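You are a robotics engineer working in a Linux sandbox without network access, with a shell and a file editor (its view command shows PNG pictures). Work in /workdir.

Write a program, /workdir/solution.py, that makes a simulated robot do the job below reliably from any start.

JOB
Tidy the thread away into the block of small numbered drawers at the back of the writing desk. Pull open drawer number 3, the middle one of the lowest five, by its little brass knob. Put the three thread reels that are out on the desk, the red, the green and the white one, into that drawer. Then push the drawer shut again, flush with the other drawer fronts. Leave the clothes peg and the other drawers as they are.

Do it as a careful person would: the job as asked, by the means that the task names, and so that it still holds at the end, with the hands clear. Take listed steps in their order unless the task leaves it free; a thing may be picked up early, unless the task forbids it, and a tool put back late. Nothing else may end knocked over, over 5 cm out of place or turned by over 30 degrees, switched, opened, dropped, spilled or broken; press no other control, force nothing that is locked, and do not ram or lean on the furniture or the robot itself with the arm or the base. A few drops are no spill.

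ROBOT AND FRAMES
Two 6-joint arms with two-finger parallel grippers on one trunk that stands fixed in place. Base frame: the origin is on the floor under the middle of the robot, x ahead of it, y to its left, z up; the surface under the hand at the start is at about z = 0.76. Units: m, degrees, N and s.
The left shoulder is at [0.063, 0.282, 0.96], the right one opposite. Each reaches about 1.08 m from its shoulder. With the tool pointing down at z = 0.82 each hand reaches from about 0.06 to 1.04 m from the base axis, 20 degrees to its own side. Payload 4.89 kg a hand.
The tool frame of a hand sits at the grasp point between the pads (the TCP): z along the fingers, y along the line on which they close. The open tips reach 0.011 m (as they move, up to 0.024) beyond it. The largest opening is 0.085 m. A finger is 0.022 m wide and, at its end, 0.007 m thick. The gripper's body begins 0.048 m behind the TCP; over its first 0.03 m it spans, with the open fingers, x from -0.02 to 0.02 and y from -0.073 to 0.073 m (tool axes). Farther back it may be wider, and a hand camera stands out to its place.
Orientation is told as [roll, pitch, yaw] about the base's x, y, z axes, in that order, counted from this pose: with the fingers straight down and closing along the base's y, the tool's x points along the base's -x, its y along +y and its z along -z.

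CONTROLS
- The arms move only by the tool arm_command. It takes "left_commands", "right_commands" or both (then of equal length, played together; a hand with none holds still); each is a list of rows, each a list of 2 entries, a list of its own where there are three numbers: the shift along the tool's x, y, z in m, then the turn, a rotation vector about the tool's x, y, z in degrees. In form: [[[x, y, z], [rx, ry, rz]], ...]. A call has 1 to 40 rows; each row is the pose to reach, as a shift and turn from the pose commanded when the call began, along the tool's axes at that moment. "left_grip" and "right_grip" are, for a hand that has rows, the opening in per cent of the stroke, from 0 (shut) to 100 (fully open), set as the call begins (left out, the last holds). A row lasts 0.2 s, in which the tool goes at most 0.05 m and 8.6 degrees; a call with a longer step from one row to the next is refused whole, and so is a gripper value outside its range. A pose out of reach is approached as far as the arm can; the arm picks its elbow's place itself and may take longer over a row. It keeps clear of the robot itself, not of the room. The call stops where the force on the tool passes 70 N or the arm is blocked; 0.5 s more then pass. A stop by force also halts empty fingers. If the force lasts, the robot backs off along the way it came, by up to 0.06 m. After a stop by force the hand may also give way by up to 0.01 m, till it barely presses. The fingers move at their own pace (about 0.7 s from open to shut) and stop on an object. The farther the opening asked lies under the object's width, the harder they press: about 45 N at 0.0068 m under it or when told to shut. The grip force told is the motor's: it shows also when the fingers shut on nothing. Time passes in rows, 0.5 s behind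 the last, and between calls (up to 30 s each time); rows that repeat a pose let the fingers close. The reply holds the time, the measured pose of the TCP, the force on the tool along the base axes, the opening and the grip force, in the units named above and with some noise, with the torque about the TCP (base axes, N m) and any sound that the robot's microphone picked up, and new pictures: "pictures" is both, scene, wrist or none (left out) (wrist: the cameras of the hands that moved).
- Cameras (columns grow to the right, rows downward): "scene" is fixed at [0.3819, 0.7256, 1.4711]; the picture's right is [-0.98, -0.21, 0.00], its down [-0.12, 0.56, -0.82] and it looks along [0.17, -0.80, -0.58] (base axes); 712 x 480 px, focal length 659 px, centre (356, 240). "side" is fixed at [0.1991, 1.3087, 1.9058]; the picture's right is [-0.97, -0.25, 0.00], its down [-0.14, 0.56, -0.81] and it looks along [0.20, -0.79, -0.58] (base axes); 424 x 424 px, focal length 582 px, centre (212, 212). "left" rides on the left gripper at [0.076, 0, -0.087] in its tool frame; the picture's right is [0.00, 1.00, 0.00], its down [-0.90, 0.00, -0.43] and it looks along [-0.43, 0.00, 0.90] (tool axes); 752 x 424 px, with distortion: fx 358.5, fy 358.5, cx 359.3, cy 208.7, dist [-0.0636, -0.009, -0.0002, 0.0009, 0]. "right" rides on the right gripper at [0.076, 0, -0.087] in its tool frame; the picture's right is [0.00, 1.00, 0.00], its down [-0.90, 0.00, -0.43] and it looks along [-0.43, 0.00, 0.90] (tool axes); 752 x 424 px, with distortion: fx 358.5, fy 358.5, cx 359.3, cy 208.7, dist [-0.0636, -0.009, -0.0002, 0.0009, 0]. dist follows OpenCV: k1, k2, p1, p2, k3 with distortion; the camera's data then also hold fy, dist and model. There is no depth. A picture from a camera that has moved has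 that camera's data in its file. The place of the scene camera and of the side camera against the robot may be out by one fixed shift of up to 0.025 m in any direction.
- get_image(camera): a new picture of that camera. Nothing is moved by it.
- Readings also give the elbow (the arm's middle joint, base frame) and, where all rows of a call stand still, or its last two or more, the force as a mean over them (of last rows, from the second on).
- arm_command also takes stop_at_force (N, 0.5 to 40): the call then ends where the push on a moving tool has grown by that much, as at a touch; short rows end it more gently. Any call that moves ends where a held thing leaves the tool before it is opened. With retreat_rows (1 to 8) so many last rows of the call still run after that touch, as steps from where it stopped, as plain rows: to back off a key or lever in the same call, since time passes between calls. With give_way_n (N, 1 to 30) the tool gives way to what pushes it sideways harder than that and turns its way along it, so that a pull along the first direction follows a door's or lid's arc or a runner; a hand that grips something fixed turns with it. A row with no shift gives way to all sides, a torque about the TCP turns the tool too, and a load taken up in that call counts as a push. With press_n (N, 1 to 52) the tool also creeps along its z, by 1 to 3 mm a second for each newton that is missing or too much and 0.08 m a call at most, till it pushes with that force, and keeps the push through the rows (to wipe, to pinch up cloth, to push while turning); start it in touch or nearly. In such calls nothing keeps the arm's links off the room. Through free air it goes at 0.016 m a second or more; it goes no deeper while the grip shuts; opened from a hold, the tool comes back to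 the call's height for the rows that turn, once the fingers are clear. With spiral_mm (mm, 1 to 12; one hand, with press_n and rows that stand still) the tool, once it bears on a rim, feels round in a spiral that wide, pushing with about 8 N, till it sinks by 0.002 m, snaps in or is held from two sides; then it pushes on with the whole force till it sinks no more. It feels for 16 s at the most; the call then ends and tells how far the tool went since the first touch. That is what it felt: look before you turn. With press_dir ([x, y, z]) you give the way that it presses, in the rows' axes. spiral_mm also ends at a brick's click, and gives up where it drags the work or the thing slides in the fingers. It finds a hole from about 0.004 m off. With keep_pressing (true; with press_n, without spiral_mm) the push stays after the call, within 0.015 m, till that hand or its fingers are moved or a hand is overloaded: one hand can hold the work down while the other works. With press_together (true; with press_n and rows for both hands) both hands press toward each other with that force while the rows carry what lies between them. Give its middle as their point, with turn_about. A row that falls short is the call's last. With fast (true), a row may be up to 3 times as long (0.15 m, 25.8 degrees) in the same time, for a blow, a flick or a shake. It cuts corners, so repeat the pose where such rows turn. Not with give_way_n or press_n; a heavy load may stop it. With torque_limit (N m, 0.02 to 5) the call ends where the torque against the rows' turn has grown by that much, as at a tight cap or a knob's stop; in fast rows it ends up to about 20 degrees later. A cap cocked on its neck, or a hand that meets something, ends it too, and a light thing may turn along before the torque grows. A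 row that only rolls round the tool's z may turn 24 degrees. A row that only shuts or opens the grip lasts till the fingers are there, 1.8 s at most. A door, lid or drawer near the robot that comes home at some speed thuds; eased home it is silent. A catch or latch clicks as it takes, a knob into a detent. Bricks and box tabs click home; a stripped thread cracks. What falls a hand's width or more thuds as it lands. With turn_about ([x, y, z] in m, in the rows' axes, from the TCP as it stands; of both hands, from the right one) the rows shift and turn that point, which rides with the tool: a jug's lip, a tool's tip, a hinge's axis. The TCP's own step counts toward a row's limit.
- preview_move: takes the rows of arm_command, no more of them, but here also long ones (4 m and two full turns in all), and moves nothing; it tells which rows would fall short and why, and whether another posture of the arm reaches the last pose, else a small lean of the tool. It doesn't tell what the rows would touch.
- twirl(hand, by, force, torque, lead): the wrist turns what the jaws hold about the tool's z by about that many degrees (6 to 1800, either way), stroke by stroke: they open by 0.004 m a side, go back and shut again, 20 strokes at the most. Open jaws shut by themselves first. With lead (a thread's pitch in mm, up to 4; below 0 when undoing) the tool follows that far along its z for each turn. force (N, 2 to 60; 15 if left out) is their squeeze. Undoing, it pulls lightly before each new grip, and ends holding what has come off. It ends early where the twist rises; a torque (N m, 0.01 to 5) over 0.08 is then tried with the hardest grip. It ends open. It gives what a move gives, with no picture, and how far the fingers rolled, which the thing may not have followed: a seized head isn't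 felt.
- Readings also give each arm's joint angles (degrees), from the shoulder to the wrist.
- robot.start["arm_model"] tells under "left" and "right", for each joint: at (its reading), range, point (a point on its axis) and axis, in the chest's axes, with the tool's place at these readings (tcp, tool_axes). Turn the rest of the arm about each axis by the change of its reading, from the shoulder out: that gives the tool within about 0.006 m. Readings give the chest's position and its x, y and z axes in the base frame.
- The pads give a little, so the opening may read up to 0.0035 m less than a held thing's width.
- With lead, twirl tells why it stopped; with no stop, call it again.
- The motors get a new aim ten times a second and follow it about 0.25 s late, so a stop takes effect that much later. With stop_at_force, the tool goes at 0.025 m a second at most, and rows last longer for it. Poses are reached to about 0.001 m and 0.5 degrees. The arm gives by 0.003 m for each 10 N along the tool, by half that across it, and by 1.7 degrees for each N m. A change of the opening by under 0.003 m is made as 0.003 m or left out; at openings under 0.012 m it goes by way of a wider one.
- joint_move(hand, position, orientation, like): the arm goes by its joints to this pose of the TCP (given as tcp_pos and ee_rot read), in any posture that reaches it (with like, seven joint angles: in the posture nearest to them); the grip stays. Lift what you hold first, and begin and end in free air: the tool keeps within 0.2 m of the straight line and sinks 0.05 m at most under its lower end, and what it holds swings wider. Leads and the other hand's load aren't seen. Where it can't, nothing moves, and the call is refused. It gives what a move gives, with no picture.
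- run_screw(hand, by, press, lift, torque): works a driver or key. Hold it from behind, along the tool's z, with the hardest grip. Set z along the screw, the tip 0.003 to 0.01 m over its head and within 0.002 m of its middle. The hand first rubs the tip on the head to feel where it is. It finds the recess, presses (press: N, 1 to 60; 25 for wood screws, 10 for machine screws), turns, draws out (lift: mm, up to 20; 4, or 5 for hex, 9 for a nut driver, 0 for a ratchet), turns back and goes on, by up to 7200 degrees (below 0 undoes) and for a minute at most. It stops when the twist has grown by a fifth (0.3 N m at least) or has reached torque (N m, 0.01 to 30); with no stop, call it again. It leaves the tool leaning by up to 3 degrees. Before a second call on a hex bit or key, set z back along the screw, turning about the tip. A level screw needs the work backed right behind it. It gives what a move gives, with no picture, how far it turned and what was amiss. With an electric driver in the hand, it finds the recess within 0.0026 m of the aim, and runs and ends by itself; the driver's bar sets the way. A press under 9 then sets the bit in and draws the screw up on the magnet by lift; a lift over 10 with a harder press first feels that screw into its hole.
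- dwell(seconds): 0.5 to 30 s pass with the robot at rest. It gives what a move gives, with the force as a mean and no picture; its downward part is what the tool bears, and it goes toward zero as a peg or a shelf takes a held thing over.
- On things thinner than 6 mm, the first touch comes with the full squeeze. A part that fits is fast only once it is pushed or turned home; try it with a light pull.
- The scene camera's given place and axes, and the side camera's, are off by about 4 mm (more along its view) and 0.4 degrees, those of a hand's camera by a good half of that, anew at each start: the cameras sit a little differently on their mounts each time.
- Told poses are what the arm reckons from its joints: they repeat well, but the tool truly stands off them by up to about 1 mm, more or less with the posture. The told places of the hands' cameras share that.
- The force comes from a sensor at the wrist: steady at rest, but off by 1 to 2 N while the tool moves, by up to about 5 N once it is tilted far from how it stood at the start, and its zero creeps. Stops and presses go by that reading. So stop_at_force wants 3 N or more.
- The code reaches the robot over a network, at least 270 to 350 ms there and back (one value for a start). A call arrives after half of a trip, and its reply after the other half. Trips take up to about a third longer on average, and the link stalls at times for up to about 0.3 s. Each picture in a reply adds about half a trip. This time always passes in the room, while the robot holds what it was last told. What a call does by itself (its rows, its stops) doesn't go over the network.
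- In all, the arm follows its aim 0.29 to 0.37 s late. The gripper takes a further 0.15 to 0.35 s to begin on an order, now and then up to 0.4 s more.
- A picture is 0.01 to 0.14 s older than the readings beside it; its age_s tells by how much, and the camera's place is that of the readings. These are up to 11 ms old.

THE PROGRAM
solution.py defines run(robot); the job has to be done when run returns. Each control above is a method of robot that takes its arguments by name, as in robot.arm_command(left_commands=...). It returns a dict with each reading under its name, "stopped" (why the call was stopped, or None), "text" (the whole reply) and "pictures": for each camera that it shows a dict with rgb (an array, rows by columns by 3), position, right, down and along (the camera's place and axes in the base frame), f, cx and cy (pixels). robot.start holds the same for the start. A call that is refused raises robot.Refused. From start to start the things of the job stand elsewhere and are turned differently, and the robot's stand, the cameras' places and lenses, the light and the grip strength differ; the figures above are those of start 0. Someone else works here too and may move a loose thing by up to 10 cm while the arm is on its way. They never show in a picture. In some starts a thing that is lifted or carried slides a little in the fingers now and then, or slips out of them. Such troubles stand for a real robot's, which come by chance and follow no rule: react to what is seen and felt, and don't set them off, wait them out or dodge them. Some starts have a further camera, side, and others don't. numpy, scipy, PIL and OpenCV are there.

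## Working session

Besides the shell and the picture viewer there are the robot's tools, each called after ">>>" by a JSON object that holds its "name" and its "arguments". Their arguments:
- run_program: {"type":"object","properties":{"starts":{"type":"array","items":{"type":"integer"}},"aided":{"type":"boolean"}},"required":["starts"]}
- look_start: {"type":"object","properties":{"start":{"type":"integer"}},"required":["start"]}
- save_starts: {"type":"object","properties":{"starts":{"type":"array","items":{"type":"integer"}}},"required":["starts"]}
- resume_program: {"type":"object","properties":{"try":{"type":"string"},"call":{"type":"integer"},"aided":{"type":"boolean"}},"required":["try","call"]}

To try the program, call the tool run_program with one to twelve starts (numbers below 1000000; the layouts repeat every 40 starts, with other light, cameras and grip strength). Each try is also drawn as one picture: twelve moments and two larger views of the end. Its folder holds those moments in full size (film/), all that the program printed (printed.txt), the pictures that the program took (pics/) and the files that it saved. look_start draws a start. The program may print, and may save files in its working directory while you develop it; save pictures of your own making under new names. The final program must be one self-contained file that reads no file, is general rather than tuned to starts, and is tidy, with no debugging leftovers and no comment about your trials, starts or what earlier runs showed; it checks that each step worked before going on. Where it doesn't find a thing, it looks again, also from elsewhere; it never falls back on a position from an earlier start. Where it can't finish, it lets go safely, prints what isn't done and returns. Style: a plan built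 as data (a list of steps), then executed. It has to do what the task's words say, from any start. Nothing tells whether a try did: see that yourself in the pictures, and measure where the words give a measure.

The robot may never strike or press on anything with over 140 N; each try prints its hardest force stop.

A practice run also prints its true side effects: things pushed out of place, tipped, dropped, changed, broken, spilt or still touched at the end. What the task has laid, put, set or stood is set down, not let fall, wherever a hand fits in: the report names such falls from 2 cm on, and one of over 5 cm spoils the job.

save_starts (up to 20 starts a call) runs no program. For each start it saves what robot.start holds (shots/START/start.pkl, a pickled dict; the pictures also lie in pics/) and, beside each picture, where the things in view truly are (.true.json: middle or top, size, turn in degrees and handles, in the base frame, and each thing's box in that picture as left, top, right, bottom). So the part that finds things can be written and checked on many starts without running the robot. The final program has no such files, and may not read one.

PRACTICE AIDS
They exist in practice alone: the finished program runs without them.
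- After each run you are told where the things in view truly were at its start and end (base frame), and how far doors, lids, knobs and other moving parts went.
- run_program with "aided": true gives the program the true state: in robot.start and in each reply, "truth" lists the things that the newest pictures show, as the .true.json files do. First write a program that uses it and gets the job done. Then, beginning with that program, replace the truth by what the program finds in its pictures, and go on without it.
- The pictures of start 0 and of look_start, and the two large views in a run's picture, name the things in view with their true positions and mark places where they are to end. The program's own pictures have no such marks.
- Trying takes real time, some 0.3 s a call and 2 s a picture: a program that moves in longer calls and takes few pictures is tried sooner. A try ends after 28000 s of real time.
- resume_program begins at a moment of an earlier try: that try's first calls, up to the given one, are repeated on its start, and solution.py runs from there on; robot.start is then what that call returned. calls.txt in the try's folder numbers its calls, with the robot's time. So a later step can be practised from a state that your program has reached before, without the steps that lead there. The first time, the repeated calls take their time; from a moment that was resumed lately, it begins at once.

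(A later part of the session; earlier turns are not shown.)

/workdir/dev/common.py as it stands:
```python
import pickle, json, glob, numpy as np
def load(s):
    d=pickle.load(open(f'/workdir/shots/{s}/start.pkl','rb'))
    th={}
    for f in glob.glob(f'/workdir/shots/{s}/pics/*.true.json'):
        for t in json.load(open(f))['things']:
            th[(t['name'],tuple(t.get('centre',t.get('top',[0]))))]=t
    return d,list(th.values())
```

```bash
cd /workdir; python3 - <<'E'
import sys; sys.path.insert(0,'dev')
from common import *
from PIL import Image
import cv2
for g in range(4):
    rows=[]
    for s in range(g*10,g*10+10):
        d,th=load(s)
        im=np.hstack([d['pictures']['right']['rgb'],d['pictures']['left']['rgb']]).copy()
        cv2.putText(im,str(s),(10,40),0,1.4,(0,255,255),3)
        rows.append(cv2.resize(im,None,fx=.62,fy=.62,interpolation=cv2.INTER_AREA))
    Image.fromarray(np.vstack([np.hstack(rows[i:i+2]) for i in range(0,10,2)])).save(f'dev/m{g}.png')
for s in range(40):
    d,th=load(s)
    for t in th:
        if 'fan' in t['name'] or 'button' in t['name']: print(s,t)
E
```

```text
1 {'name': 'desk fan vanes', 'centre': [0.703, -0.45, 1.025], 'moves': 'turns', 'axis': [1.0, 0.0, 0.0], 'pivot': [0.73, -0.45, 1.025], 'now': 0.0, 'shut_open': [0.0, 180.0]}
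2 {'name': 'desk fan vanes', 'centre': [0.753, -0.45, 1.025], 'moves': 'turns', 'axis': [1.0, 0.0, 0.0], 'pivot': [0.78, -0.45, 1.025], 'now': 0.0, 'shut_open': [0.0, 180.0], 'box': [-76, 300, -58, 328]}
2 {'name': 'desk fan', 'centre': [0.795, -0.45, 0.959], 'size': [0.268, 0.22, 0.399], 'yaw': -90.0, 'tilt': 0, 'foot_top_z': [0.76, 1.159], 'handles': [[0.79, -0.45, 0.897]], 'box': [-83, 215, 60, 451]}
2 {'name': 'desk fan speed dial', 'centre': [0.725, -0.45, 0.807], 'handles': [[0.725, -0.45, 0.806]], 'moves': 'turns', 'axis': [0.0, 0.0, -1.0], 'pivot': [0.725, -0.45, 0.796], 'now': 0.0, 'shut_open': [0.0, 120.0], 'box': [-50, 237, -26, 262]}
3 {'name': 'desk fan vanes', 'centre': [0.653, -0.55, 1.025], 'moves': 'turns', 'axis': [1.0, 0.0, 0.0], 'pivot': [0.68, -0.55, 1.025], 'now': 0.0, 'shut_open': [0.0, 180.0]}
4 {'name': 'desk fan vanes', 'centre': [0.803, -0.45, 1.025], 'moves': 'turns', 'axis': [1.0, 0.0, 0.0], 'pivot': [0.83, -0.45, 1.025], 'now': 0.0, 'shut_open': [0.0, 180.0]}
5 {'name': 'desk fan vanes', 'centre': [0.753, -0.6, 1.025], 'moves': 'turns', 'axis': [1.0, 0.0, 0.0], 'pivot': [0.78, -0.6, 1.025], 'now': 0.0, 'shut_open': [0.0, 180.0], 'box': [-74, 313, -43, 354]}
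6 {'name': 'desk fan vanes', 'centre': [0.853, -0.45, 1.025], 'moves': 'turns', 'axis': [1.0, 0.0, 0.0], 'pivot': [0.88, -0.45, 1.025], 'now': 0.0, 'shut_open': [0.0, 180.0]}
7 {'name': 'desk fan vanes', 'centre': [0.753, -0.6, 1.025], 'moves': 'turns', 'axis': [1.0, 0.0, 0.0], 'pivot': [0.78, -0.6, 1.025], 'now': 0.0, 'shut_open': [0.0, 180.0], 'box': [-74, 312, -48, 348]}
7 {'name': 'desk fan', 'centre': [0.795, -0.6, 0.959], 'size': [0.268, 0.22, 0.399], 'yaw': -90.0, 'tilt': 0, 'foot_top_z': [0.76, 1.159], 'handles': [[0.79, -0.6, 0.897]], 'box': [-83, 230, 65, 471]}
7 {'name': 'desk fan speed dial', 'centre': [0.725, -0.6, 0.807], 'handles': [[0.725, -0.6, 0.806]], 'moves': 'turns', 'axis': [0.0, 0.0, -1.0], 'pivot': [0.725, -0.6, 0.796], 'now': 0.0, 'shut_open': [0.0, 120.0], 'box': [-44, 253, -21, 277]}
8 {'name': 'desk fan vanes', 'centre': [0.703, -0.6, 1.025], 'moves': 'turns', 'axis': [1.0, 0.0, 0.0], 'pivot': [0.73, -0.6, 1.025], 'now': 0.0, 'shut_open': [0.0, 180.0]}
8 {'name': 'desk fan', 'centre': [0.745, -0.6, 0.959], 'size': [0.268, 0.22, 0.399], 'yaw': -90.0, 'tilt': 0, 'foot_top_z': [0.76, 1.159], 'handles': [[0.74, -0.6, 0.897]], 'box': [-83, 190, -32, 300]}
8 {'name': 'desk fan speed dial', 'centre': [0.675, -0.6, 0.807], 'handles': [[0.675, -0.6, 0.806]], 'moves': 'turns', 'axis': [0.0, 0.0, -1.0], 'pivot': [0.675, -0.6, 0.796], 'now': 0.0, 'shut_open': [0.0, 120.0]}
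9 {'name': 'desk fan vanes', 'centre': [0.803, -0.55, 1.025], 'moves': 'turns', 'axis': [1.0, 0.0, 0.0], 'pivot': [0.83, -0.55, 1.025], 'now': 0.0, 'shut_open': [0.0, 180.0]}
10 {'name': 'desk fan vanes', 'centre': [0.703, -0.4, 1.025], 'moves': 'turns', 'axis': [1.0, 0.0, 0.0], 'pivot': [0.73, -0.4, 1.025], 'now': 0.0, 'shut_open': [0.0, 180.0]}
13 {'name': 'coat button', 'centre': [0.891, -0.006, 1.015], 'size': [0.024, 0.024, 0.004], 'yaw': -98.0, 'tilt': 0, 'foot_top_z': [1.013, 1.017]}
13 {'name': 'desk fan vanes', 'centre': [0.753, -0.6, 1.025], 'moves': 'turns', 'axis': [1.0, 0.0, 0.0], 'pivot': [0.78, -0.6, 1.025], 'now': 0.0, 'shut_open': [0.0, 180.0]}
15 {'name': 'desk fan vanes', 'centre': [0.753, -0.55, 1.025], 'moves': 'turns', 'axis': [1.0, 0.0, 0.0], 'pivot': [0.78, -0.55, 1.025], 'now': 0.0, 'shut_open': [0.0, 180.0]}
17 {'name': 'desk fan vanes', 'centre': [0.653, -0.5, 1.025], 'moves': 'turns', 'axis': [1.0, 0.0, 0.0], 'pivot': [0.68, -0.5, 1.025], 'now': 0.0, 'shut_open': [0.0, 180.0]}
18 {'name': 'desk fan vanes', 'centre': [0.753, -0.5, 1.025], 'moves': 'turns', 'axis': [1.0, 0.0, 0.0], 'pivot': [0.78, -0.5, 1.025], 'now': 0.0, 'shut_open': [0.0, 180.0]}
20 {'name': 'desk fan vanes', 'centre': [0.753, -0.5, 1.025], 'moves': 'turns', 'axis': [1.0, 0.0, 0.0], 'pivot': [0.78, -0.5, 1.025], 'now': 0.0, 'shut_open': [0.0, 180.0]}
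21 {'name': 'desk fan vanes', 'centre': [0.753, -0.45, 1.025], 'moves': 'turns', 'axis': [1.0, 0.0, 0.0], 'pivot': [0.78, -0.45, 1.025], 'now': 0.0, 'shut_open': [0.0, 180.0]}
22 {'name': 'desk fan vanes', 'centre': [0.753, -0.4, 1.025], 'moves': 'turns', 'axis': [1.0, 0.0, 0.0], 'pivot': [0.78, -0.4, 1.025], 'now': 0.0, 'shut_open': [0.0, 180.0]}
23 {'name': 'desk fan vanes', 'centre': [0.653, -0.45, 1.025], 'moves': 'turns', 'axis': [1.0, 0.0, 0.0], 'pivot': [0.68, -0.45, 1.025], 'now': 0.0, 'shut_open': [0.0, 180.0]}
24 {'name': 'desk fan vanes', 'centre': [0.753, -0.45, 1.025], 'moves': 'turns', 'axis': [1.0, 0.0, 0.0], 'pivot': [0.78, -0.45, 1.025], 'now': 0.0, 'shut_open': [0.0, 180.0], 'box': [-74, 310, -65, 329]}
26 {'name': 'desk fan vanes', 'centre': [0.653, -0.6, 1.025], 'moves': 'turns', 'axis': [1.0, 0.0, 0.0], 'pivot': [0.68, -0.6, 1.025], 'now': 0.0, 'shut_open': [0.0, 180.0]}
27 {'name': 'desk fan vanes', 'centre': [0.703, -0.55, 1.025], 'moves': 'turns', 'axis': [1.0, 0.0, 0.0], 'pivot': [0.73, -0.55, 1.025], 'now': 0.0, 'shut_open': [0.0, 180.0]}
29 {'name': 'desk fan vanes', 'centre': [0.653, -0.55, 1.025], 'moves': 'turns', 'axis': [1.0, 0.0, 0.0], 'pivot': [0.68, -0.55, 1.025], 'now': 0.0, 'shut_open': [0.0, 180.0]}
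30 {'name': 'desk fan vanes', 'centre': [0.753, -0.45, 1.025], 'moves': 'turns', 'axis': [1.0, 0.0, 0.0], 'pivot': [0.78, -0.45, 1.025], 'now': 0.0, 'shut_open': [0.0, 180.0]}
34 {'name': 'desk fan vanes', 'centre': [0.653, -0.45, 1.025], 'moves': 'turns', 'axis': [1.0, 0.0, 0.0], 'pivot': [0.68, -0.45, 1.025], 'now': 0.0, 'shut_open': [0.0, 180.0]}
34 {'name': 'desk fan', 'centre': [0.695, -0.45, 0.959], 'size': [0.268, 0.22, 0.399], 'yaw': -90.0, 'tilt': 0, 'foot_top_z': [0.76, 1.159], 'handles': [[0.69, -0.45, 0.897]], 'box': [-81, 150, 40, 326]}
37 {'name': 'desk fan vanes', 'centre': [0.703, -0.55, 1.025], 'moves': 'turns', 'axis': [1.0, 0.0, 0.0], 'pivot': [0.73, -0.55, 1.025], 'now': 0.0, 'shut_open': [0.0, 180.0]}
38 {'name': 'desk fan vanes', 'centre': [0.853, -0.5, 1.025], 'moves': 'turns', 'axis': [1.0, 0.0, 0.0], 'pivot': [0.88, -0.5, 1.025], 'now': 0.0, 'shut_open': [0.0, 180.0]}
39 {'name': 'desk fan vanes', 'centre': [0.803, -0.6, 1.025], 'moves': 'turns', 'axis': [1.0, 0.0, 0.0], 'pivot': [0.83, -0.6, 1.025], 'now': 0.0, 'shut_open': [0.0, 180.0]}
```

View /workdir/dev/m0.png

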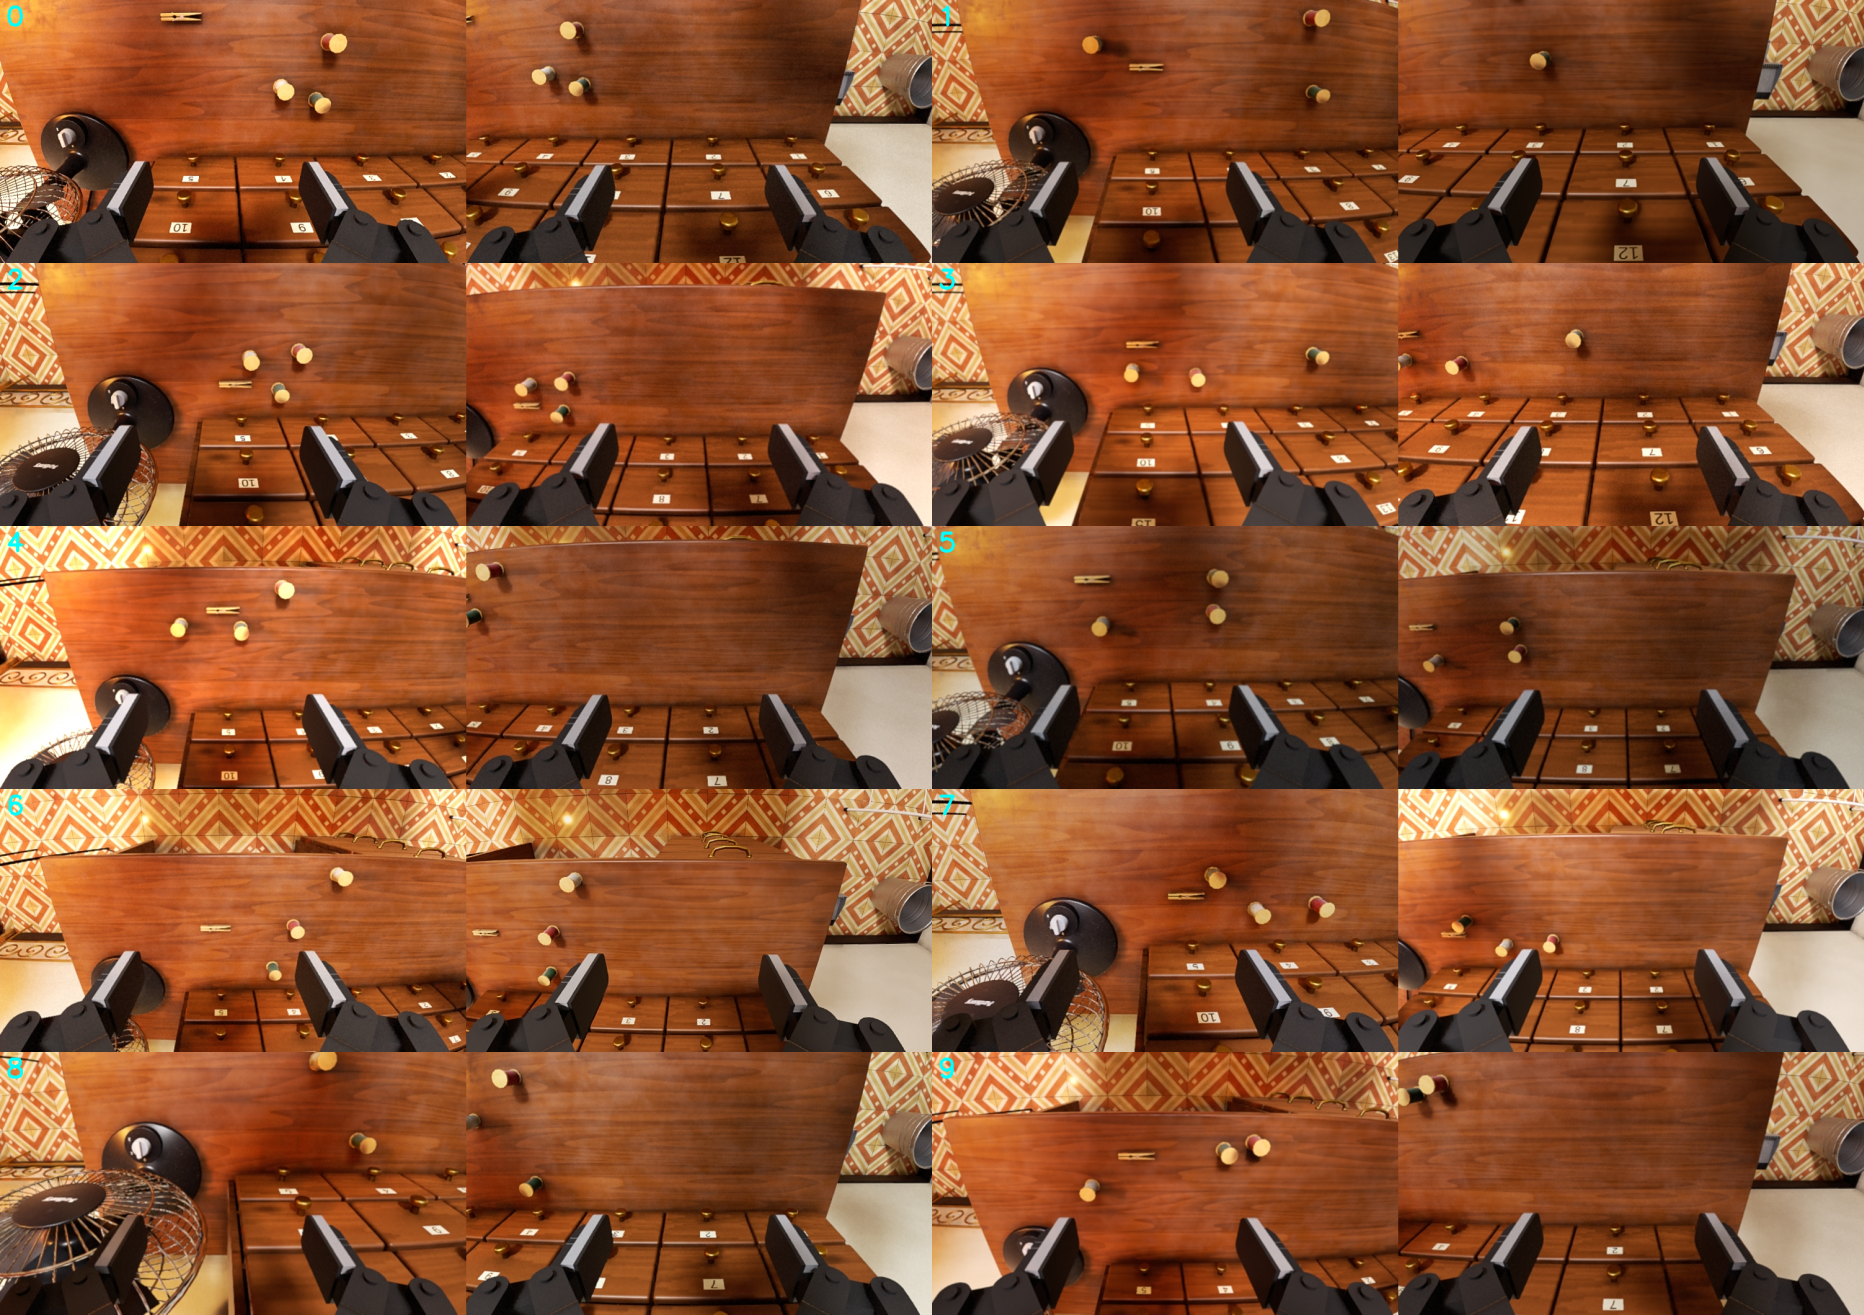

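View /workdir/dev/m1.png

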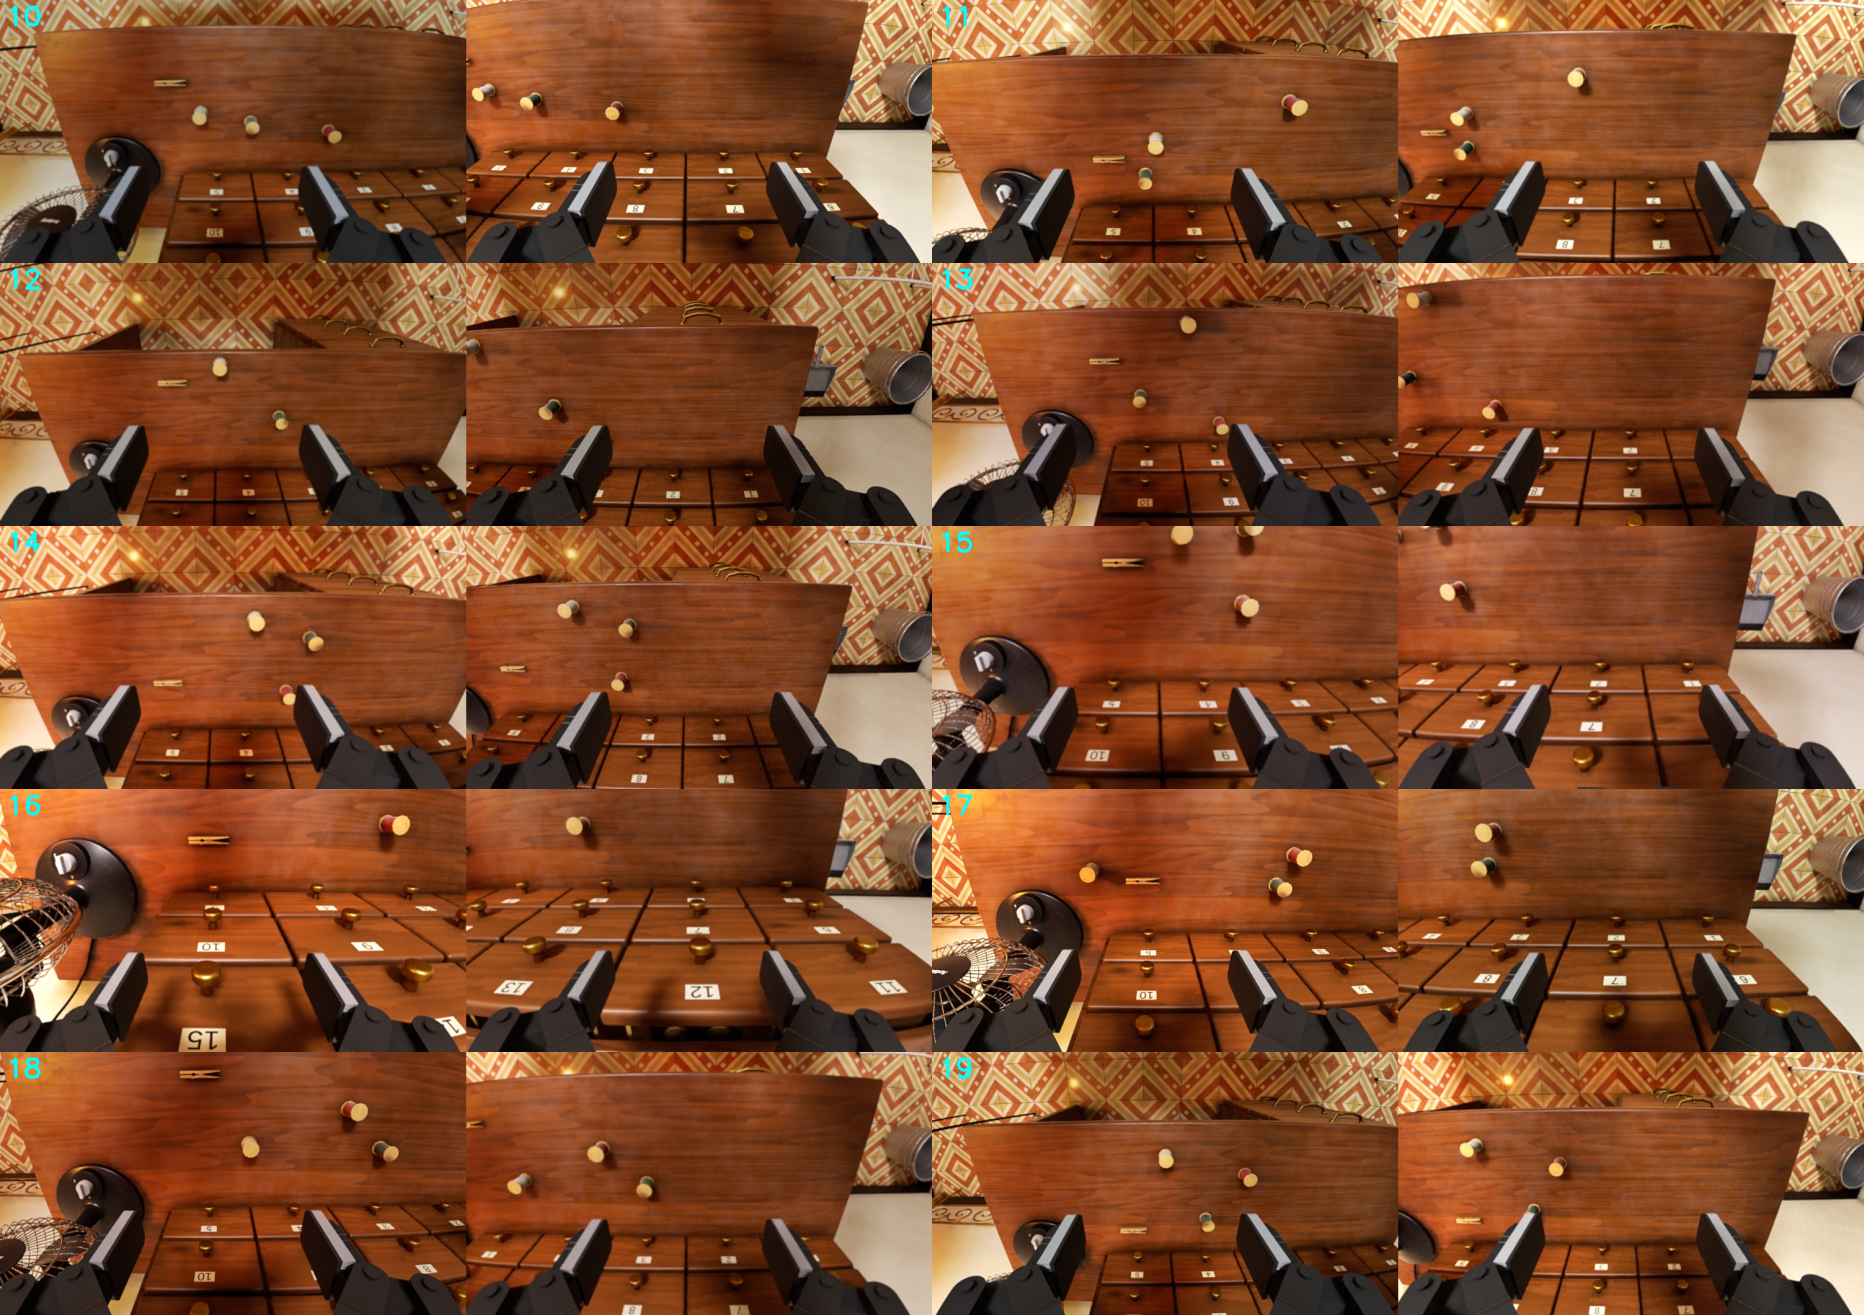

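```bash
cd /workdir; cat > dev/mini.py <<'E'
import numpy as np, pickle
from scipy.spatial.transform import Rotation as Rot
R0=np.diag([-1.,1,-1])
def ori(tilt=0,yaw=0,spin=0):
    return Rot.from_euler('ZYZ',[yaw,-tilt,spin],degrees=True).as_matrix()@R0
class A:
    def __init__(s,robot): s.r=robot; s.last=robot.start
    def pose(s,h):
        return np.array(s.last[h+'_tcp_pos']),Rot.from_euler('xyz',s.last[h+'_ee_rot'],degrees=True).as_matrix()@R0
    def go(s,h,p=None,R=None,grip=None,step=.04,hold=1,pic='none',**k):
        p0,Q=s.pose(h)
        p=p0 if p is None else np.array(p); R=Q if R is None else R
        d=Q.T@(p-p0); rv=Rot.from_matrix(Q.T@R).as_rotvec(degrees=True)
        n=max(1,int(np.ceil(max(np.linalg.norm(d)/step,np.linalg.norm(rv)/8))))
        rows=[[list(d*i/n),list(rv*i/n)] for i in range(1,n+1)]
        rows+=[rows[-1]]*hold
        a={h+'_commands':rows,'pictures':pic,**k}
        if grip is not None:a[h+'_grip']=grip
        s.last=s.r.arm_command(**a)
        l=s.last
        print(h,np.round(p,4),'->',l[h+'_tcp_pos'],l[h+'_ee_rot'],'F',l[h+'_ft_force'],'op',l[h+'_opening'],l[h+'_finger_force'],'J',l[h+'_joint angles'],'t',l['clock'],l['stopped'])
        return l
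E
cat dev/mini.py > solution.py; cat >> solution.py <<'E'
def run(robot):
    a=A(robot)
    K=np.array([0.818,0.17,0.81])
    a.go('left',[0.55,0.17,1.05],ori(35),pic='wrist')
    a.go('left',[0.55,0.17,1.05],ori(35),grip=0,hold=5,pic='wrist')
    # look at the left hand from the side with the right camera
    a.go('left',[0.55,0.17,0.95],ori(0),grip=50,pic='none')
    a.go('right',[0.55,-0.10,1.07],ori(55,90),pic='both')
    a.go('left',[0.55,0.17,0.95],ori(0,-90),pic='none')
    robot.get_image(camera='right')
    a.go('left',grip=100,hold=5)
    robot.get_image(camera='right')
    a.go('left',K+[-0.08,0,0.06],ori(30),grip=55,pic='wrist')
    a.go('right',[0.72,-0.10,0.98],ori(45,90),pic='wrist')
    a.go('left',K+[-0.035,0,0.02],ori(30),pic='wrist')
    l=a.go('left',K+[-0.005,0,0.006],ori(30),pic='wrist',stop_at_force=6)
    print(l['text'])
    robot.get_image(camera='right')
    l=a.go('left',grip=0,hold=6,pic='both')
    robot.get_image(camera='right')
    p,R=a.pose('left')
    l=a.go('left',p+[-0.06,0,0],step=.008)
    l=a.go('left',p+[-0.122,0,0],step=.008)
    l=a.go('left',p+[-0.14,0,0],step=.002,stop_at_force=10,pic='both')
    print(l['text'], l.keys())
    robot.get_image(camera='right')
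    a.go('left',grip=55,hold=5)
    p,R=a.pose('left')
    a.go('left',p+[-0.03,0,0.02])
    a.go('left',p+[-0.03,0,0.15],pic='wrist')
    a.go('left',K+[-0.06,0,0.16],ori(0),grip=100,pic='both')
    robot.get_image(camera='right')
    print(robot.preview_move(left_commands=[[[-0.5,0,0],[0,0,0]]]))
E
```

```text
(no output)
```

>>> {"name": "run_program", "arguments": {"starts": [4], "aided": true}}

```text
start 4: the program ran to its end; ended at 50 s after 25 calls; force stops 0; side effects: none; picture: runs/003_start4/film.png
truly, at the start (base frame, m): sewing drawer number three middle [0.898, 0.17, 0.815], slid to 0.0 (shut 0.0, open 0.133); thread reel middle [0.521, -0.075, 0.781], turned -32.0 degrees; thread reel middle [0.611, -0.16, 0.781], turned -30.0 degrees; thread reel middle [0.603, -0.296, 0.781], turned 11.0 degrees; sewing drawer number twelve middle [0.898, 0.349, 1.045], slid to 0.0 (shut 0.0, open 0.133); sewing drawer number thirteen middle [0.898, 0.17, 1.045], slid to 0.0 (shut 0.0, open 0.133); sewing drawer number seven middle [0.898, 0.349, 0.93], slid to 0.0 (shut 0.0, open 0.133); sewing drawer number eight middle [0.898, 0.17, 0.93], slid to 0.0 (shut 0.0, open 0.133); sewing drawer number fifteen middle [0.898, -0.188, 1.045], slid to 0.0 (shut 0.0, open 0.133); sewing drawer number eleven middle [0.898, 0.528, 1.045], slid to 0.0 (shut 0.0, open 0.133); desk fan vanes middle [0.803, -0.45, 1.025], turned to 0.0 degrees (shut 0.0, open 180.0); clothes peg middle [0.569, -0.2, 0.765], turned -90.0 degrees; thread reel middle [0.942, 0.197, 0.919], turned -96.0 degrees; sewing drawer number six middle [0.898, 0.528, 0.93], slid to 0.0 (shut 0.0, open 0.133); sewing drawer number fourteen middle [0.898, -0.009, 1.045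], slid to 0.0 (shut 0.0, open 0.133); sewing drawer number two middle [0.898, 0.349, 0.815], slid to 0.0 (shut 0.0, open 0.133)
truly, at the end (base frame, m): sewing drawer number three middle [0.765, 0.17, 0.815], slid to 0.1326 (shut 0.0, open 0.133); thread reel middle [0.521, -0.075, 0.781], turned -32.0 degrees; inside of the sewing drawer number three top [0.809, 0.17, 0.783], turned -90.0 degrees; thread reel middle [0.611, -0.16, 0.781], turned -30.0 degrees; thread reel middle [0.603, -0.296, 0.781], turned 11.0 degrees; sewing drawer number eight middle [0.898, 0.17, 0.93], slid to -0.0 (shut 0.0, open 0.133); sewing drawer number thirteen middle [0.898, 0.17, 1.045], slid to 0.0 (shut 0.0, open 0.133); thread reel middle [0.809, 0.143, 0.804], turned -87.0 degrees; thread reel middle [0.808, 0.198, 0.804], turned -98.0 degrees; sewing drawer number ten middle [0.898, -0.188, 0.93], slid to 0.0 (shut 0.0, open 0.133); sewing drawer number nine middle [0.898, -0.009, 0.93], slid to 0.0 (shut 0.0, open 0.133); sewing drawer number fifteen middle [0.898, -0.188, 1.045], slid to 0.0 (shut 0.0, open 0.133); sewing drawer number fourteen middle [0.898, -0.009, 1.045], slid to 0.0 (shut 0.0, open 0.133); sewing drawer number seven middle [0.898, 0.349, 0.93], slid to 0.0 (shut 0.0, open 0.133); thread reel middle [0.943, -0.16, 1.034], turned -92.0 degrees; sewing drawer number twelve middle [0.898, 0.349, 1.045], slid to 0.0 (shut 0.0, open 0.133)
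truly, parts that move: sewing drawer number three slides from 0 (shut) to 133 (open) mm: 0 at the start, 0 to 132.6 on the way, 132.6 at the end; sewing drawer number twelve slides from 0 (shut) to 133 (open) mm: 0 at the start, 0 to 0 on the way, 0 at the end; sewing drawer number thirteen slides from 0 (shut) to 133 (open) mm: 0 at the start, 0 to 0 on the way, 0 at the end; sewing drawer number seven slides from 0 (shut) to 133 (open) mm: 0 at the start, 0 to 0 on the way, 0 at the end; sewing drawer number eight slides from 0 (shut) to 133 (open) mm: 0 at the start, 0 to 0 on the way, -0 at the end; sewing drawer number fifteen slides from 0 (shut) to 133 (open) mm: 0 at the start, 0 to 0 on the way, 0 at the end; sewing drawer number eleven slides from 0 (shut) to 133 (open) mm: 0 at the start, 0 to 0 on the way, 0 at the end; desk fan vanes turns from 0 (shut) to 180 (open) degrees: 0 at the start, 0 to 0 on the way, 0 at the end
75, 0.781], 'size': [0.032, 0.032, 0.042], 'yaw': -32.0, 'tilt': 0, 'foot_top_z': [0.76, 0.802]}, {'name': 'inside of the sewing drawer number three', 'top': [0.809, 0.17, 0.783], 'size': [0.135, 0.16], 'yaw': -90.0}, {'name': 'thread reel', 'centre': [0.611, -0.16, 0.781], 'size': [0.032, 0.032, 0.042], 'yaw': -30.0, 'tilt': 0, 'foot_top_z': [0.76, 0.802]}, {'name': 'thread reel', 'centre': [0.603, -0.296, 0.781], 'size': [0.032, 0.032, 0.042], 'yaw': 11.0, 'tilt': 0, 'foot_top_z': [0.76, 0.802]}, {'name': 'sewing drawer number eight', 'centre': [0.898, 0.17, 0.93], 'handles': [[0.818, 0.17, 0.925]], 'moves': 'slides', 'axis': [-1.0, 0.0, 0.0], 'now': -0.0, 'shut_open': [0.0, 0.133]}, {'name': 'sewing drawer number thirteen', 'centre': [0.898, 0.17, 1.045], 'handles': [[0.818, 0.17, 1.04]], 'moves': 'slides', 'axis': [-1.0, 0.0, 0.0], 'now':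 0.0, 'shut_open': [0.0, 0.133]}, {'name': 'thread reel', 'centre': [0.809, 0.143, 0.804], 'size': [0.032, 0.032, 0.042], 'yaw': -87.0, 'tilt': 0, 'foot_top_z': [0.783, 0.825]}, {'name': 'thread reel', 'centre': [0.808, 0.198, 0.804], 'size': [0.032, 0.032, 0.042], 'yaw': -98.0, 'tilt': 0, 'foot_top_z': [0.783, 0.825]}, {'name': 'sewing drawer number ten', 'centre': [0.898, -0.188, 0.93], 'handles': [[0.818, -0.188, 0.925]], 'moves': 'slides', 'axis': [-1.0, 0.0, 0.0], 'now': 0.0, 'shut_open': [0.0, 0.133]}, {'name': 'sewing drawer number nine', 'centre': [0.898, -0.009, 0.93], 'handles': [[0.818, -0.009, 0.925]], 'moves': 'slides', 'axis': [-1.0, 0.0, 0.0], 'now': 0.0, 'shut_open': [0.0, 0.133]}, {'name': 'sewing drawer number fifteen', 'centre': [0.898, -0.188, 1.045], 'handles': [[0.818, -0.188, 1.04]], 'moves': 'slides', 'axis': [-1.0, 0.0, 0.0], 'now': 0.0, 'shut_open': [0.0, 0.133]}, {'name': 'sewing drawer number fourteen', 'centre': [0.898, -0.009, 1.045], 'handles': [[0.818, -0.009, 1.04]], 'moves': 'slides', 'axis': [-1.0, 0.0, 0.0], 'now': 0.0, 'shut_open': [0.0, 0.133]}, {'name': 'sewing drawer number seven', 'centre': [0.898, 0.349, 0.93], 'handles': [[0.818, 0.349, 0.925]], 'moves': 'slides', 'axis': [-1.0, 0.0, 0.0], 'now': 0.0, 'shut_open': [0.0, 0.133]}, {'name': 'thread reel', 'centre': [0.943, -0.16, 1.034], 'size': [0.032, 0.032, 0.042], 'yaw': -92.0, 'tilt': 0, 'foot_top_z': [1.013, 1.055]}, {'name': 'sewing drawer number twelve', 'centre': [0.898, 0.349, 1.045], 'handles': [[0.818, 0.349, 1.04]], 'moves': 'slides', 'axis': [-1.0, 0.0, 0.0], 'now': 0.0, 'shut_open': [0.0, 0.133]}], 'pictures': {}}
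```

```bash
cd /workdir; ls runs/003_start4 runs/003_start4/pics; cut -c1-420 runs/003_start4/printed.txt | head -70; cat runs/003_start4/calls.txt | cut -c1-150 | head -8
```

```text
runs/003_start4:
calls.txt
film
film.png
pics
printed.txt
solution.py

runs/003_start4/pics:
000_left.json
000_left.png
000_right.json
000_right.png
000_scene.json
000_scene.png
000_side.json
000_side.png
001_left.json
001_left.png
002_left.json
002_left.png
005_right.json
005_right.png
005_scene.json
005_scene.png
007_right.json
007_right.png
010_right.json
010_right.png
011_left.json
011_left.png
012_right.json
012_right.png
014_left.json
014_left.png
015_left.json
015_left.png
016_right.json
016_right.png
017_left.json
017_left.png
017_scene.json
017_scene.png
018_right.json
018_right.png
022_left.json
022_left.png
022_scene.json
022_scene.png
023_right.json
023_right.png
026_left.json
026_left.png
028_left.json
028_left.png
028_scene.json
028_scene.png
029_right.json
029_right.png
left [0.55 0.17 1.05] -> [0.55, 0.1703, 1.0507] [0.1, -35.1, -0.3] F [1.9, 1.9, 0.5] op 0.0852 0.0 J [17.2, -2.1, 0.0, 121.4, 153.1, 99.7, 14.0] t 2.0 None
left [0.55 0.17 1.05] -> [0.5502, 0.1696, 1.0493] [0.0, -35.0, 0.3] F [1.4, 1.5, 1.2] op 0.0 17.4 J [17.5, -1.9, 0.0, 121.3, 153.1, 100.1, 14.7] t 4.3 None
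left [0.55 0.17 0.95] -> [0.5491, 0.1699, 0.95] [-0.2, 0.1, 0.0] F [0.4, 0.2, 0.3] op 0.0425 0.0 J [12.9, 11.8, 0.0, 106.2, 117.9, 89.8, 12.8] t 6.5 None
right [ 0.55 -0.1   1.07] -> [0.5499, -0.1, 1.0703] [0.4, -55.1, 89.5] F [-2.8, 2.6, 2.8] op 0.0852 0.1 J [-1.5, 4.6, 0.0, 111.3, 113.7, 35.0, -92.3] t 10.2 None
left [0.55 0.17 0.95] -> [0.5504, 0.1703, 0.9502] [0.1, -0.2, -90.2] F [0.8, 0.1, 0.2] op 0.0425 0.2 J [12.8, 11.8, 0.0, 106.2, 118.1, 89.8, -77.4] t 14.1 None
left [0.5504 0.1703 0.9502] -> [0.5503, 0.1702, 0.9501] [0.0, -0.2, -90.2] F [0.7, 0.1, 0.0] op 0.0852 0.0 J [12.8, 11.8, 0.0, 106.2, 118.1, 89.9, -77.3] t 17.2 None
left [0.738 0.17  0.87 ] -> [0.7379, 0.1708, 0.8699] [0.2, -29.9, -0.1] F [1.2, 1.6, 0.8] op 0.0468 0.1 J [11.5, 33.9, 0.0, 102.3, 165.5, 95.8, 9.9] t 21.2 None
right [ 0.72 -0.1   0.98] -> [0.7202, -0.0993, 0.9802] [-0.4, -45.1, 90.4] F [-2.2, 2.7, 2.1] op 0.0852 0.1 J [1.3, 30.2, 0.0, 86.9, 118.6, 44.9, -88.3] t 23.7 None
left [0.783 0.17  0.83 ] -> [0.7827, 0.17, 0.8294] [0.2, -29.9, -0.1] F [0.7, 1.0, 0.6] op 0.0468 0.1 J [10.7, 41.8, 0.0, 95.1, 166.3, 95.4, 9.2] t 25.3 None
left [0.813 0.17  0.816] -> [0.8086, 0.1703, 0.8182] [0.2, -30.0, -0.2] F [0.3, 1.0, 0.0] op 0.0468 0.1 J [10.3, 45.3, 0.0, 90.5, 165.4, 95.2, 8.8] t 27.9 stopped in row 2 (left hand): the force on the tool changed by as much as was asked; the commanded pose now lies on the row's line, as far along as the tool got
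clock: 27.9
left_tcp_pos: [0.8086, 0.1703, 0.8182]
left_ee_rot: [0.2, -30.0, -0.2]
left_ft_force: [0.3, 1.0, 0.0]
left_torque: [-0.08, 0.13, -0.06]
left_opening: 0.0468
left_finger_force: 0.1
left_joint angles: [10.3, 45.3, 0.0, 90.5, 165.4, 95.2, 8.8]
left_elbow: [0.3561, 0.3591, 1.2591]
right_tcp_pos: [0.7203, -0.0993, 0.9805]
right_ee_rot: [-0.5, -45.1, 90.4]
right_ft_force: [-2.1, 2.6, 2.3]
right_torque: [-0.49, -0.15, -0.17]
right_opening: 0.0852
right_finger_force: 0.0
right_joint angles: [1.3, 30.2, 0.0, 86.8, 118.6, 44.9, -88.3]
right_elbow: [0.2741, -0.4081, 1.3269]
left joints allow a turn about the tool's z of: [180.0, -160.0]
chest position: [-0.0001, -0.0001, 0.96]
chest axes: [[1.0, 0.0, 0.0], [0.0, 1.0, 0.0], [0.0, 0.0, 1.0]]
stopped in row 2 (left hand): the force on the tool changed by as much as was asked; the commanded pose now lies on the row's line, as far along as the tool got
left [0.8086 0.1703 0.8182] -> [0.8085, 0.1706, 0.8185] [0.2, -30.0, -0.1] F [1.2, 1.3, 0.6] op 0.0235 20.3 J [10.3, 45.2, 0.0, 90.5, 165.3, 95.3, 8.8] t 31.4 None
left [0.7485 0.1706 0.8185] -> [0.75, 0.1704, 0.8183] [0.2, -30.2, -0.1] F [6.7, 1.9, 0.0] op 0.0235 20.9 J [11.3, 40.2, 0.0, 101.1, 171.0, 95.7, 9.7] t 34.9 None
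left [0.6865 0.1706 0.8185] -> [0.6864, 0.1703, 0.8184] [0.1, -30.1, -0.1] F [6.1, 0.5, 0.9] op 0.0235 21.0 J [12.6, 35.3, 0.0, 111.5, 176.3, 96.3, 10.8] t 37.6 None
left [0.6685 0.1706 0.8185] -> [0.6758, 0.1706, 0.8187] [0.1, -30.1, -0.1] F [2.9, 1.9, 1.1] op 0.0235 20.8 J [12.8, 34.5, 0.0, 113.1, 177.1, 96.5, 11.0] t 40.1 stopped in row 9 (left hand): the force on the tool changed by as much as was asked; the commanded pose now lies on the row's line, as far along as the tool got
clock: 40.1
left_tcp_pos: [0.6758, 0.1706, 0.8187]
left_ee_rot: [0.1, -30.1, -0.1]
left_ft_force: [2.9, 1.9, 1.1]
left_torque: [-0.27, 0.31, -0.18]
left_opening: 0.0235
left_finger_force: 20.8
left_joint angles: [12.8, 34.5, 0.0, 113.1, 177.1, 96.5, 11.0]
left_elbow: [0.2931, 0.36, 1.31]
right_tcp_pos: [0.7202, -0.0992, 0.9805]
right_ee_rot: [-0.5, -45.1, 90.5]
right_ft_force: [-2.3, 2.5, 2.2]
right_torque: [-0.46, -0.17, -0.17]
right_opening: 0.0852
right_finger_force: 0.0
right_joint angles: [1.3, 30.2, 0.0, 86.8, 118.6, 44.9, -88.3]
right_elbow: [0.2741, -0.4081, 1.3269]
left joints allow a turn about the tool's z of: [180.0, -160.0]
chest position: [-0.0002, -0.0001, 0.96]
chest axes: [[1.0, 0.0, 0.0], [0.0, 1.0, 0.0], [0.0, 0.0, 1.0]]
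stopped in row 9 (left hand): the force on the tool changed by as much as was asked; the commanded pose now lies on the row's line, as far along as the tool got dict_keys(['stopped', 'text', 'clock', 'left_tcp_pos', 'left_ee_rot', 'left_ft_force', 'left_torque', 'left_opening', 'left_finger_force', 'left_joint angles', 'left_elbow', 'right_tcp_pos', 'right_ee_rot', 'right_ft_force', 'right_torque', 'right_opening', '
left [0.6758 0.1706 0.8187] -> [0.6758, 0.1703, 0.8194] [0.2, -30.0, -0.1] F [1.7, 0.9, 0.6] op 0.0473 0.0 J [12.8, 34.4, 0.0, 113.1, 176.8, 96.5, 11.0] t 43.5 None
left [0.6458 0.1703 0.8394] -> [0.6456, 0.1711, 0.8389] [0.2, -30.0, -0.1] F [2.1, 1.1, 0.5] op 0.0473 0.1 J [13.5, 29.7, 0.0, 117.5, 176.6, 96.8, 11.7] t 44.9 None
left [0.6458 0.1703 0.9694] -> [0.6458, 0.1703, 0.9702] [0.2, -30.0, -0.1] F [1.8, 0.8, 0.2] op 0.0473 0.0 J [13.6, 15.4, 0.0, 112.2, 156.8, 96.9, 11.7] t 46.8 None
left [0.758 0.17  0.97 ] -> [0.7589, 0.1691, 0.9685] [0.0, 0.2, 0.0] F [0.5, 0.2, 0.2] op 0.0852 0.1 J [9.3, 36.1, 0.0, 67.6, 103.5, 90.0, 9.3] t 48.8 None
{'stopped': None, 'text': 'left hand would fall short: row 1 (row 1: joint 3 at its end (1 is at the shoulder); short by 0.346 m and 0.0 degrees; no clear posture reaches the last pose from here)', 'left hand would fall short': 'row 1 (row 1: joint 3 at its end (1 is at the shoulder); short by 0.346 m and 0.0 degrees; no clear posture reaches the last pose from here)', 'truth': [{'name': 'sewing drawer number three',
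1 2.0 s arm_command
2 4.3 s arm_command
3 6.5 s arm_command
4 10.2 s arm_command
5 14.1 s arm_command
6 14.4 s get_image
7 17.2 s arm_command
8 17.6 s get_image
```

View /workdir/runs/003_start4/film.png

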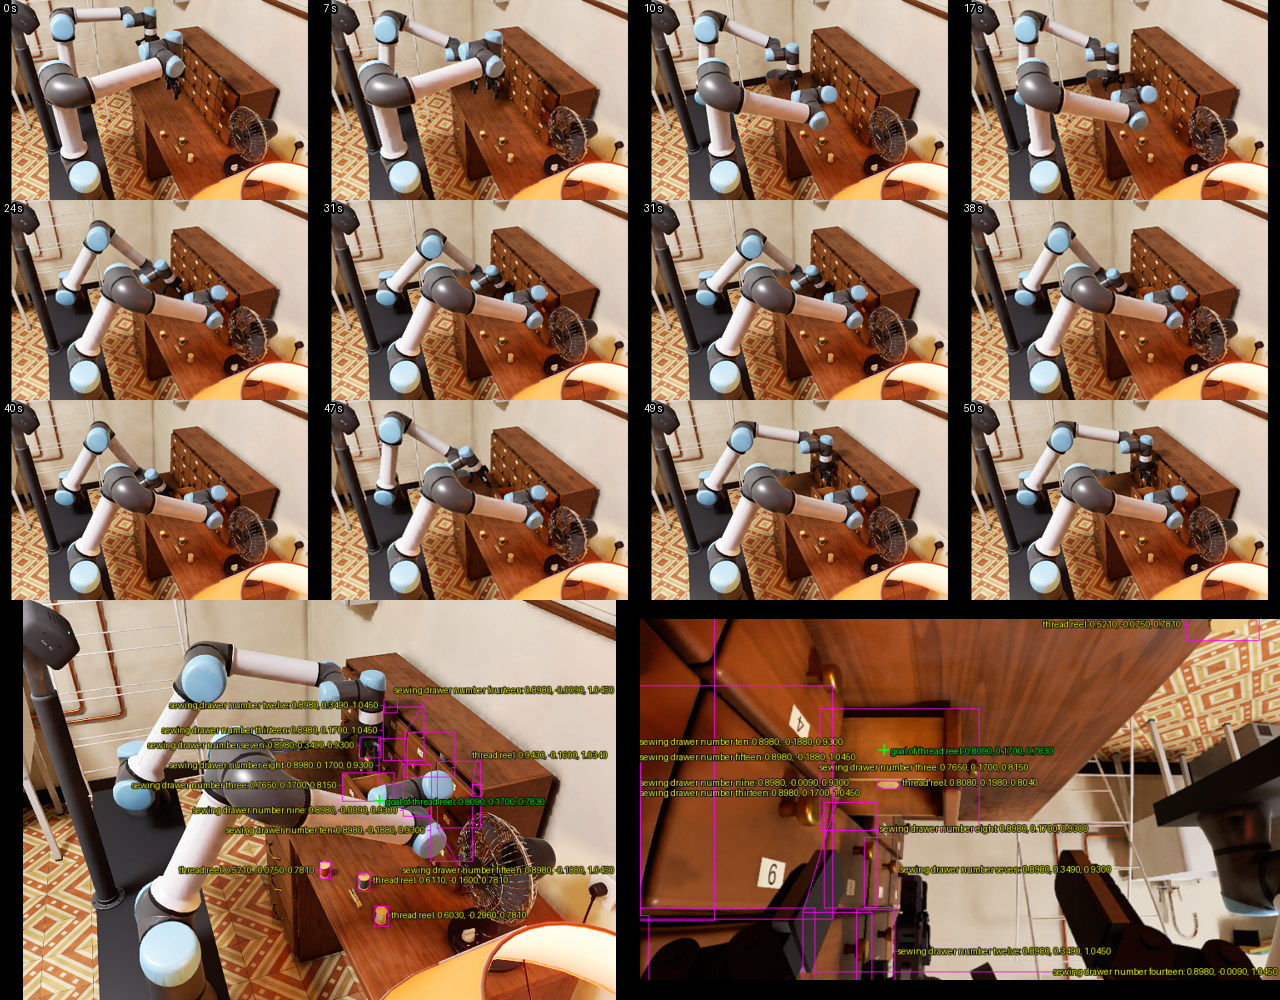

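```bash
cd /workdir; cat > dev/mont.py <<'E'
import sys,cv2,numpy as np
def mont(files,out,cols=2,scale=1.0):
    ims=[]
    for f in files:
        im=cv2.imread(f) if isinstance(f,str) else f
        c=np.zeros((424,752,3),np.uint8)
        if im.shape[:2]!=(424,752):
            k=min(424/im.shape[0],752/im.shape[1]); im=cv2.resize(im,(int(im.shape[1]*k),int(im.shape[0]*k)))
        c[:im.shape[0],:im.shape[1]]=im
        if isinstance(f,str): cv2.putText(c,f.split('/')[-1][:-4],(5,20),0,.7,(255,255,0),2)
        ims.append(cv2.resize(c,None,fx=scale,fy=scale,interpolation=cv2.INTER_AREA))
    while len(ims)%cols: ims.append(ims[0]*0)
    cv2.imwrite(out,np.vstack([np.hstack(ims[i:i+cols]) for i in range(0,len(ims),cols)]))
if __name__=='__main__':
    mont(sys.argv[4:],sys.argv[1],int(sys.argv[2]),float(sys.argv[3]))
E
cd runs/003_start4/pics; python3 /workdir/dev/mont.py /workdir/dev/a.png 2 1 001_left.png 002_left.png 005_right.png 007_right.png 011_left.png 017_left.png 023_right.png 028_left.png
```

```text
(no output)
```

View /workdir/dev/a.png

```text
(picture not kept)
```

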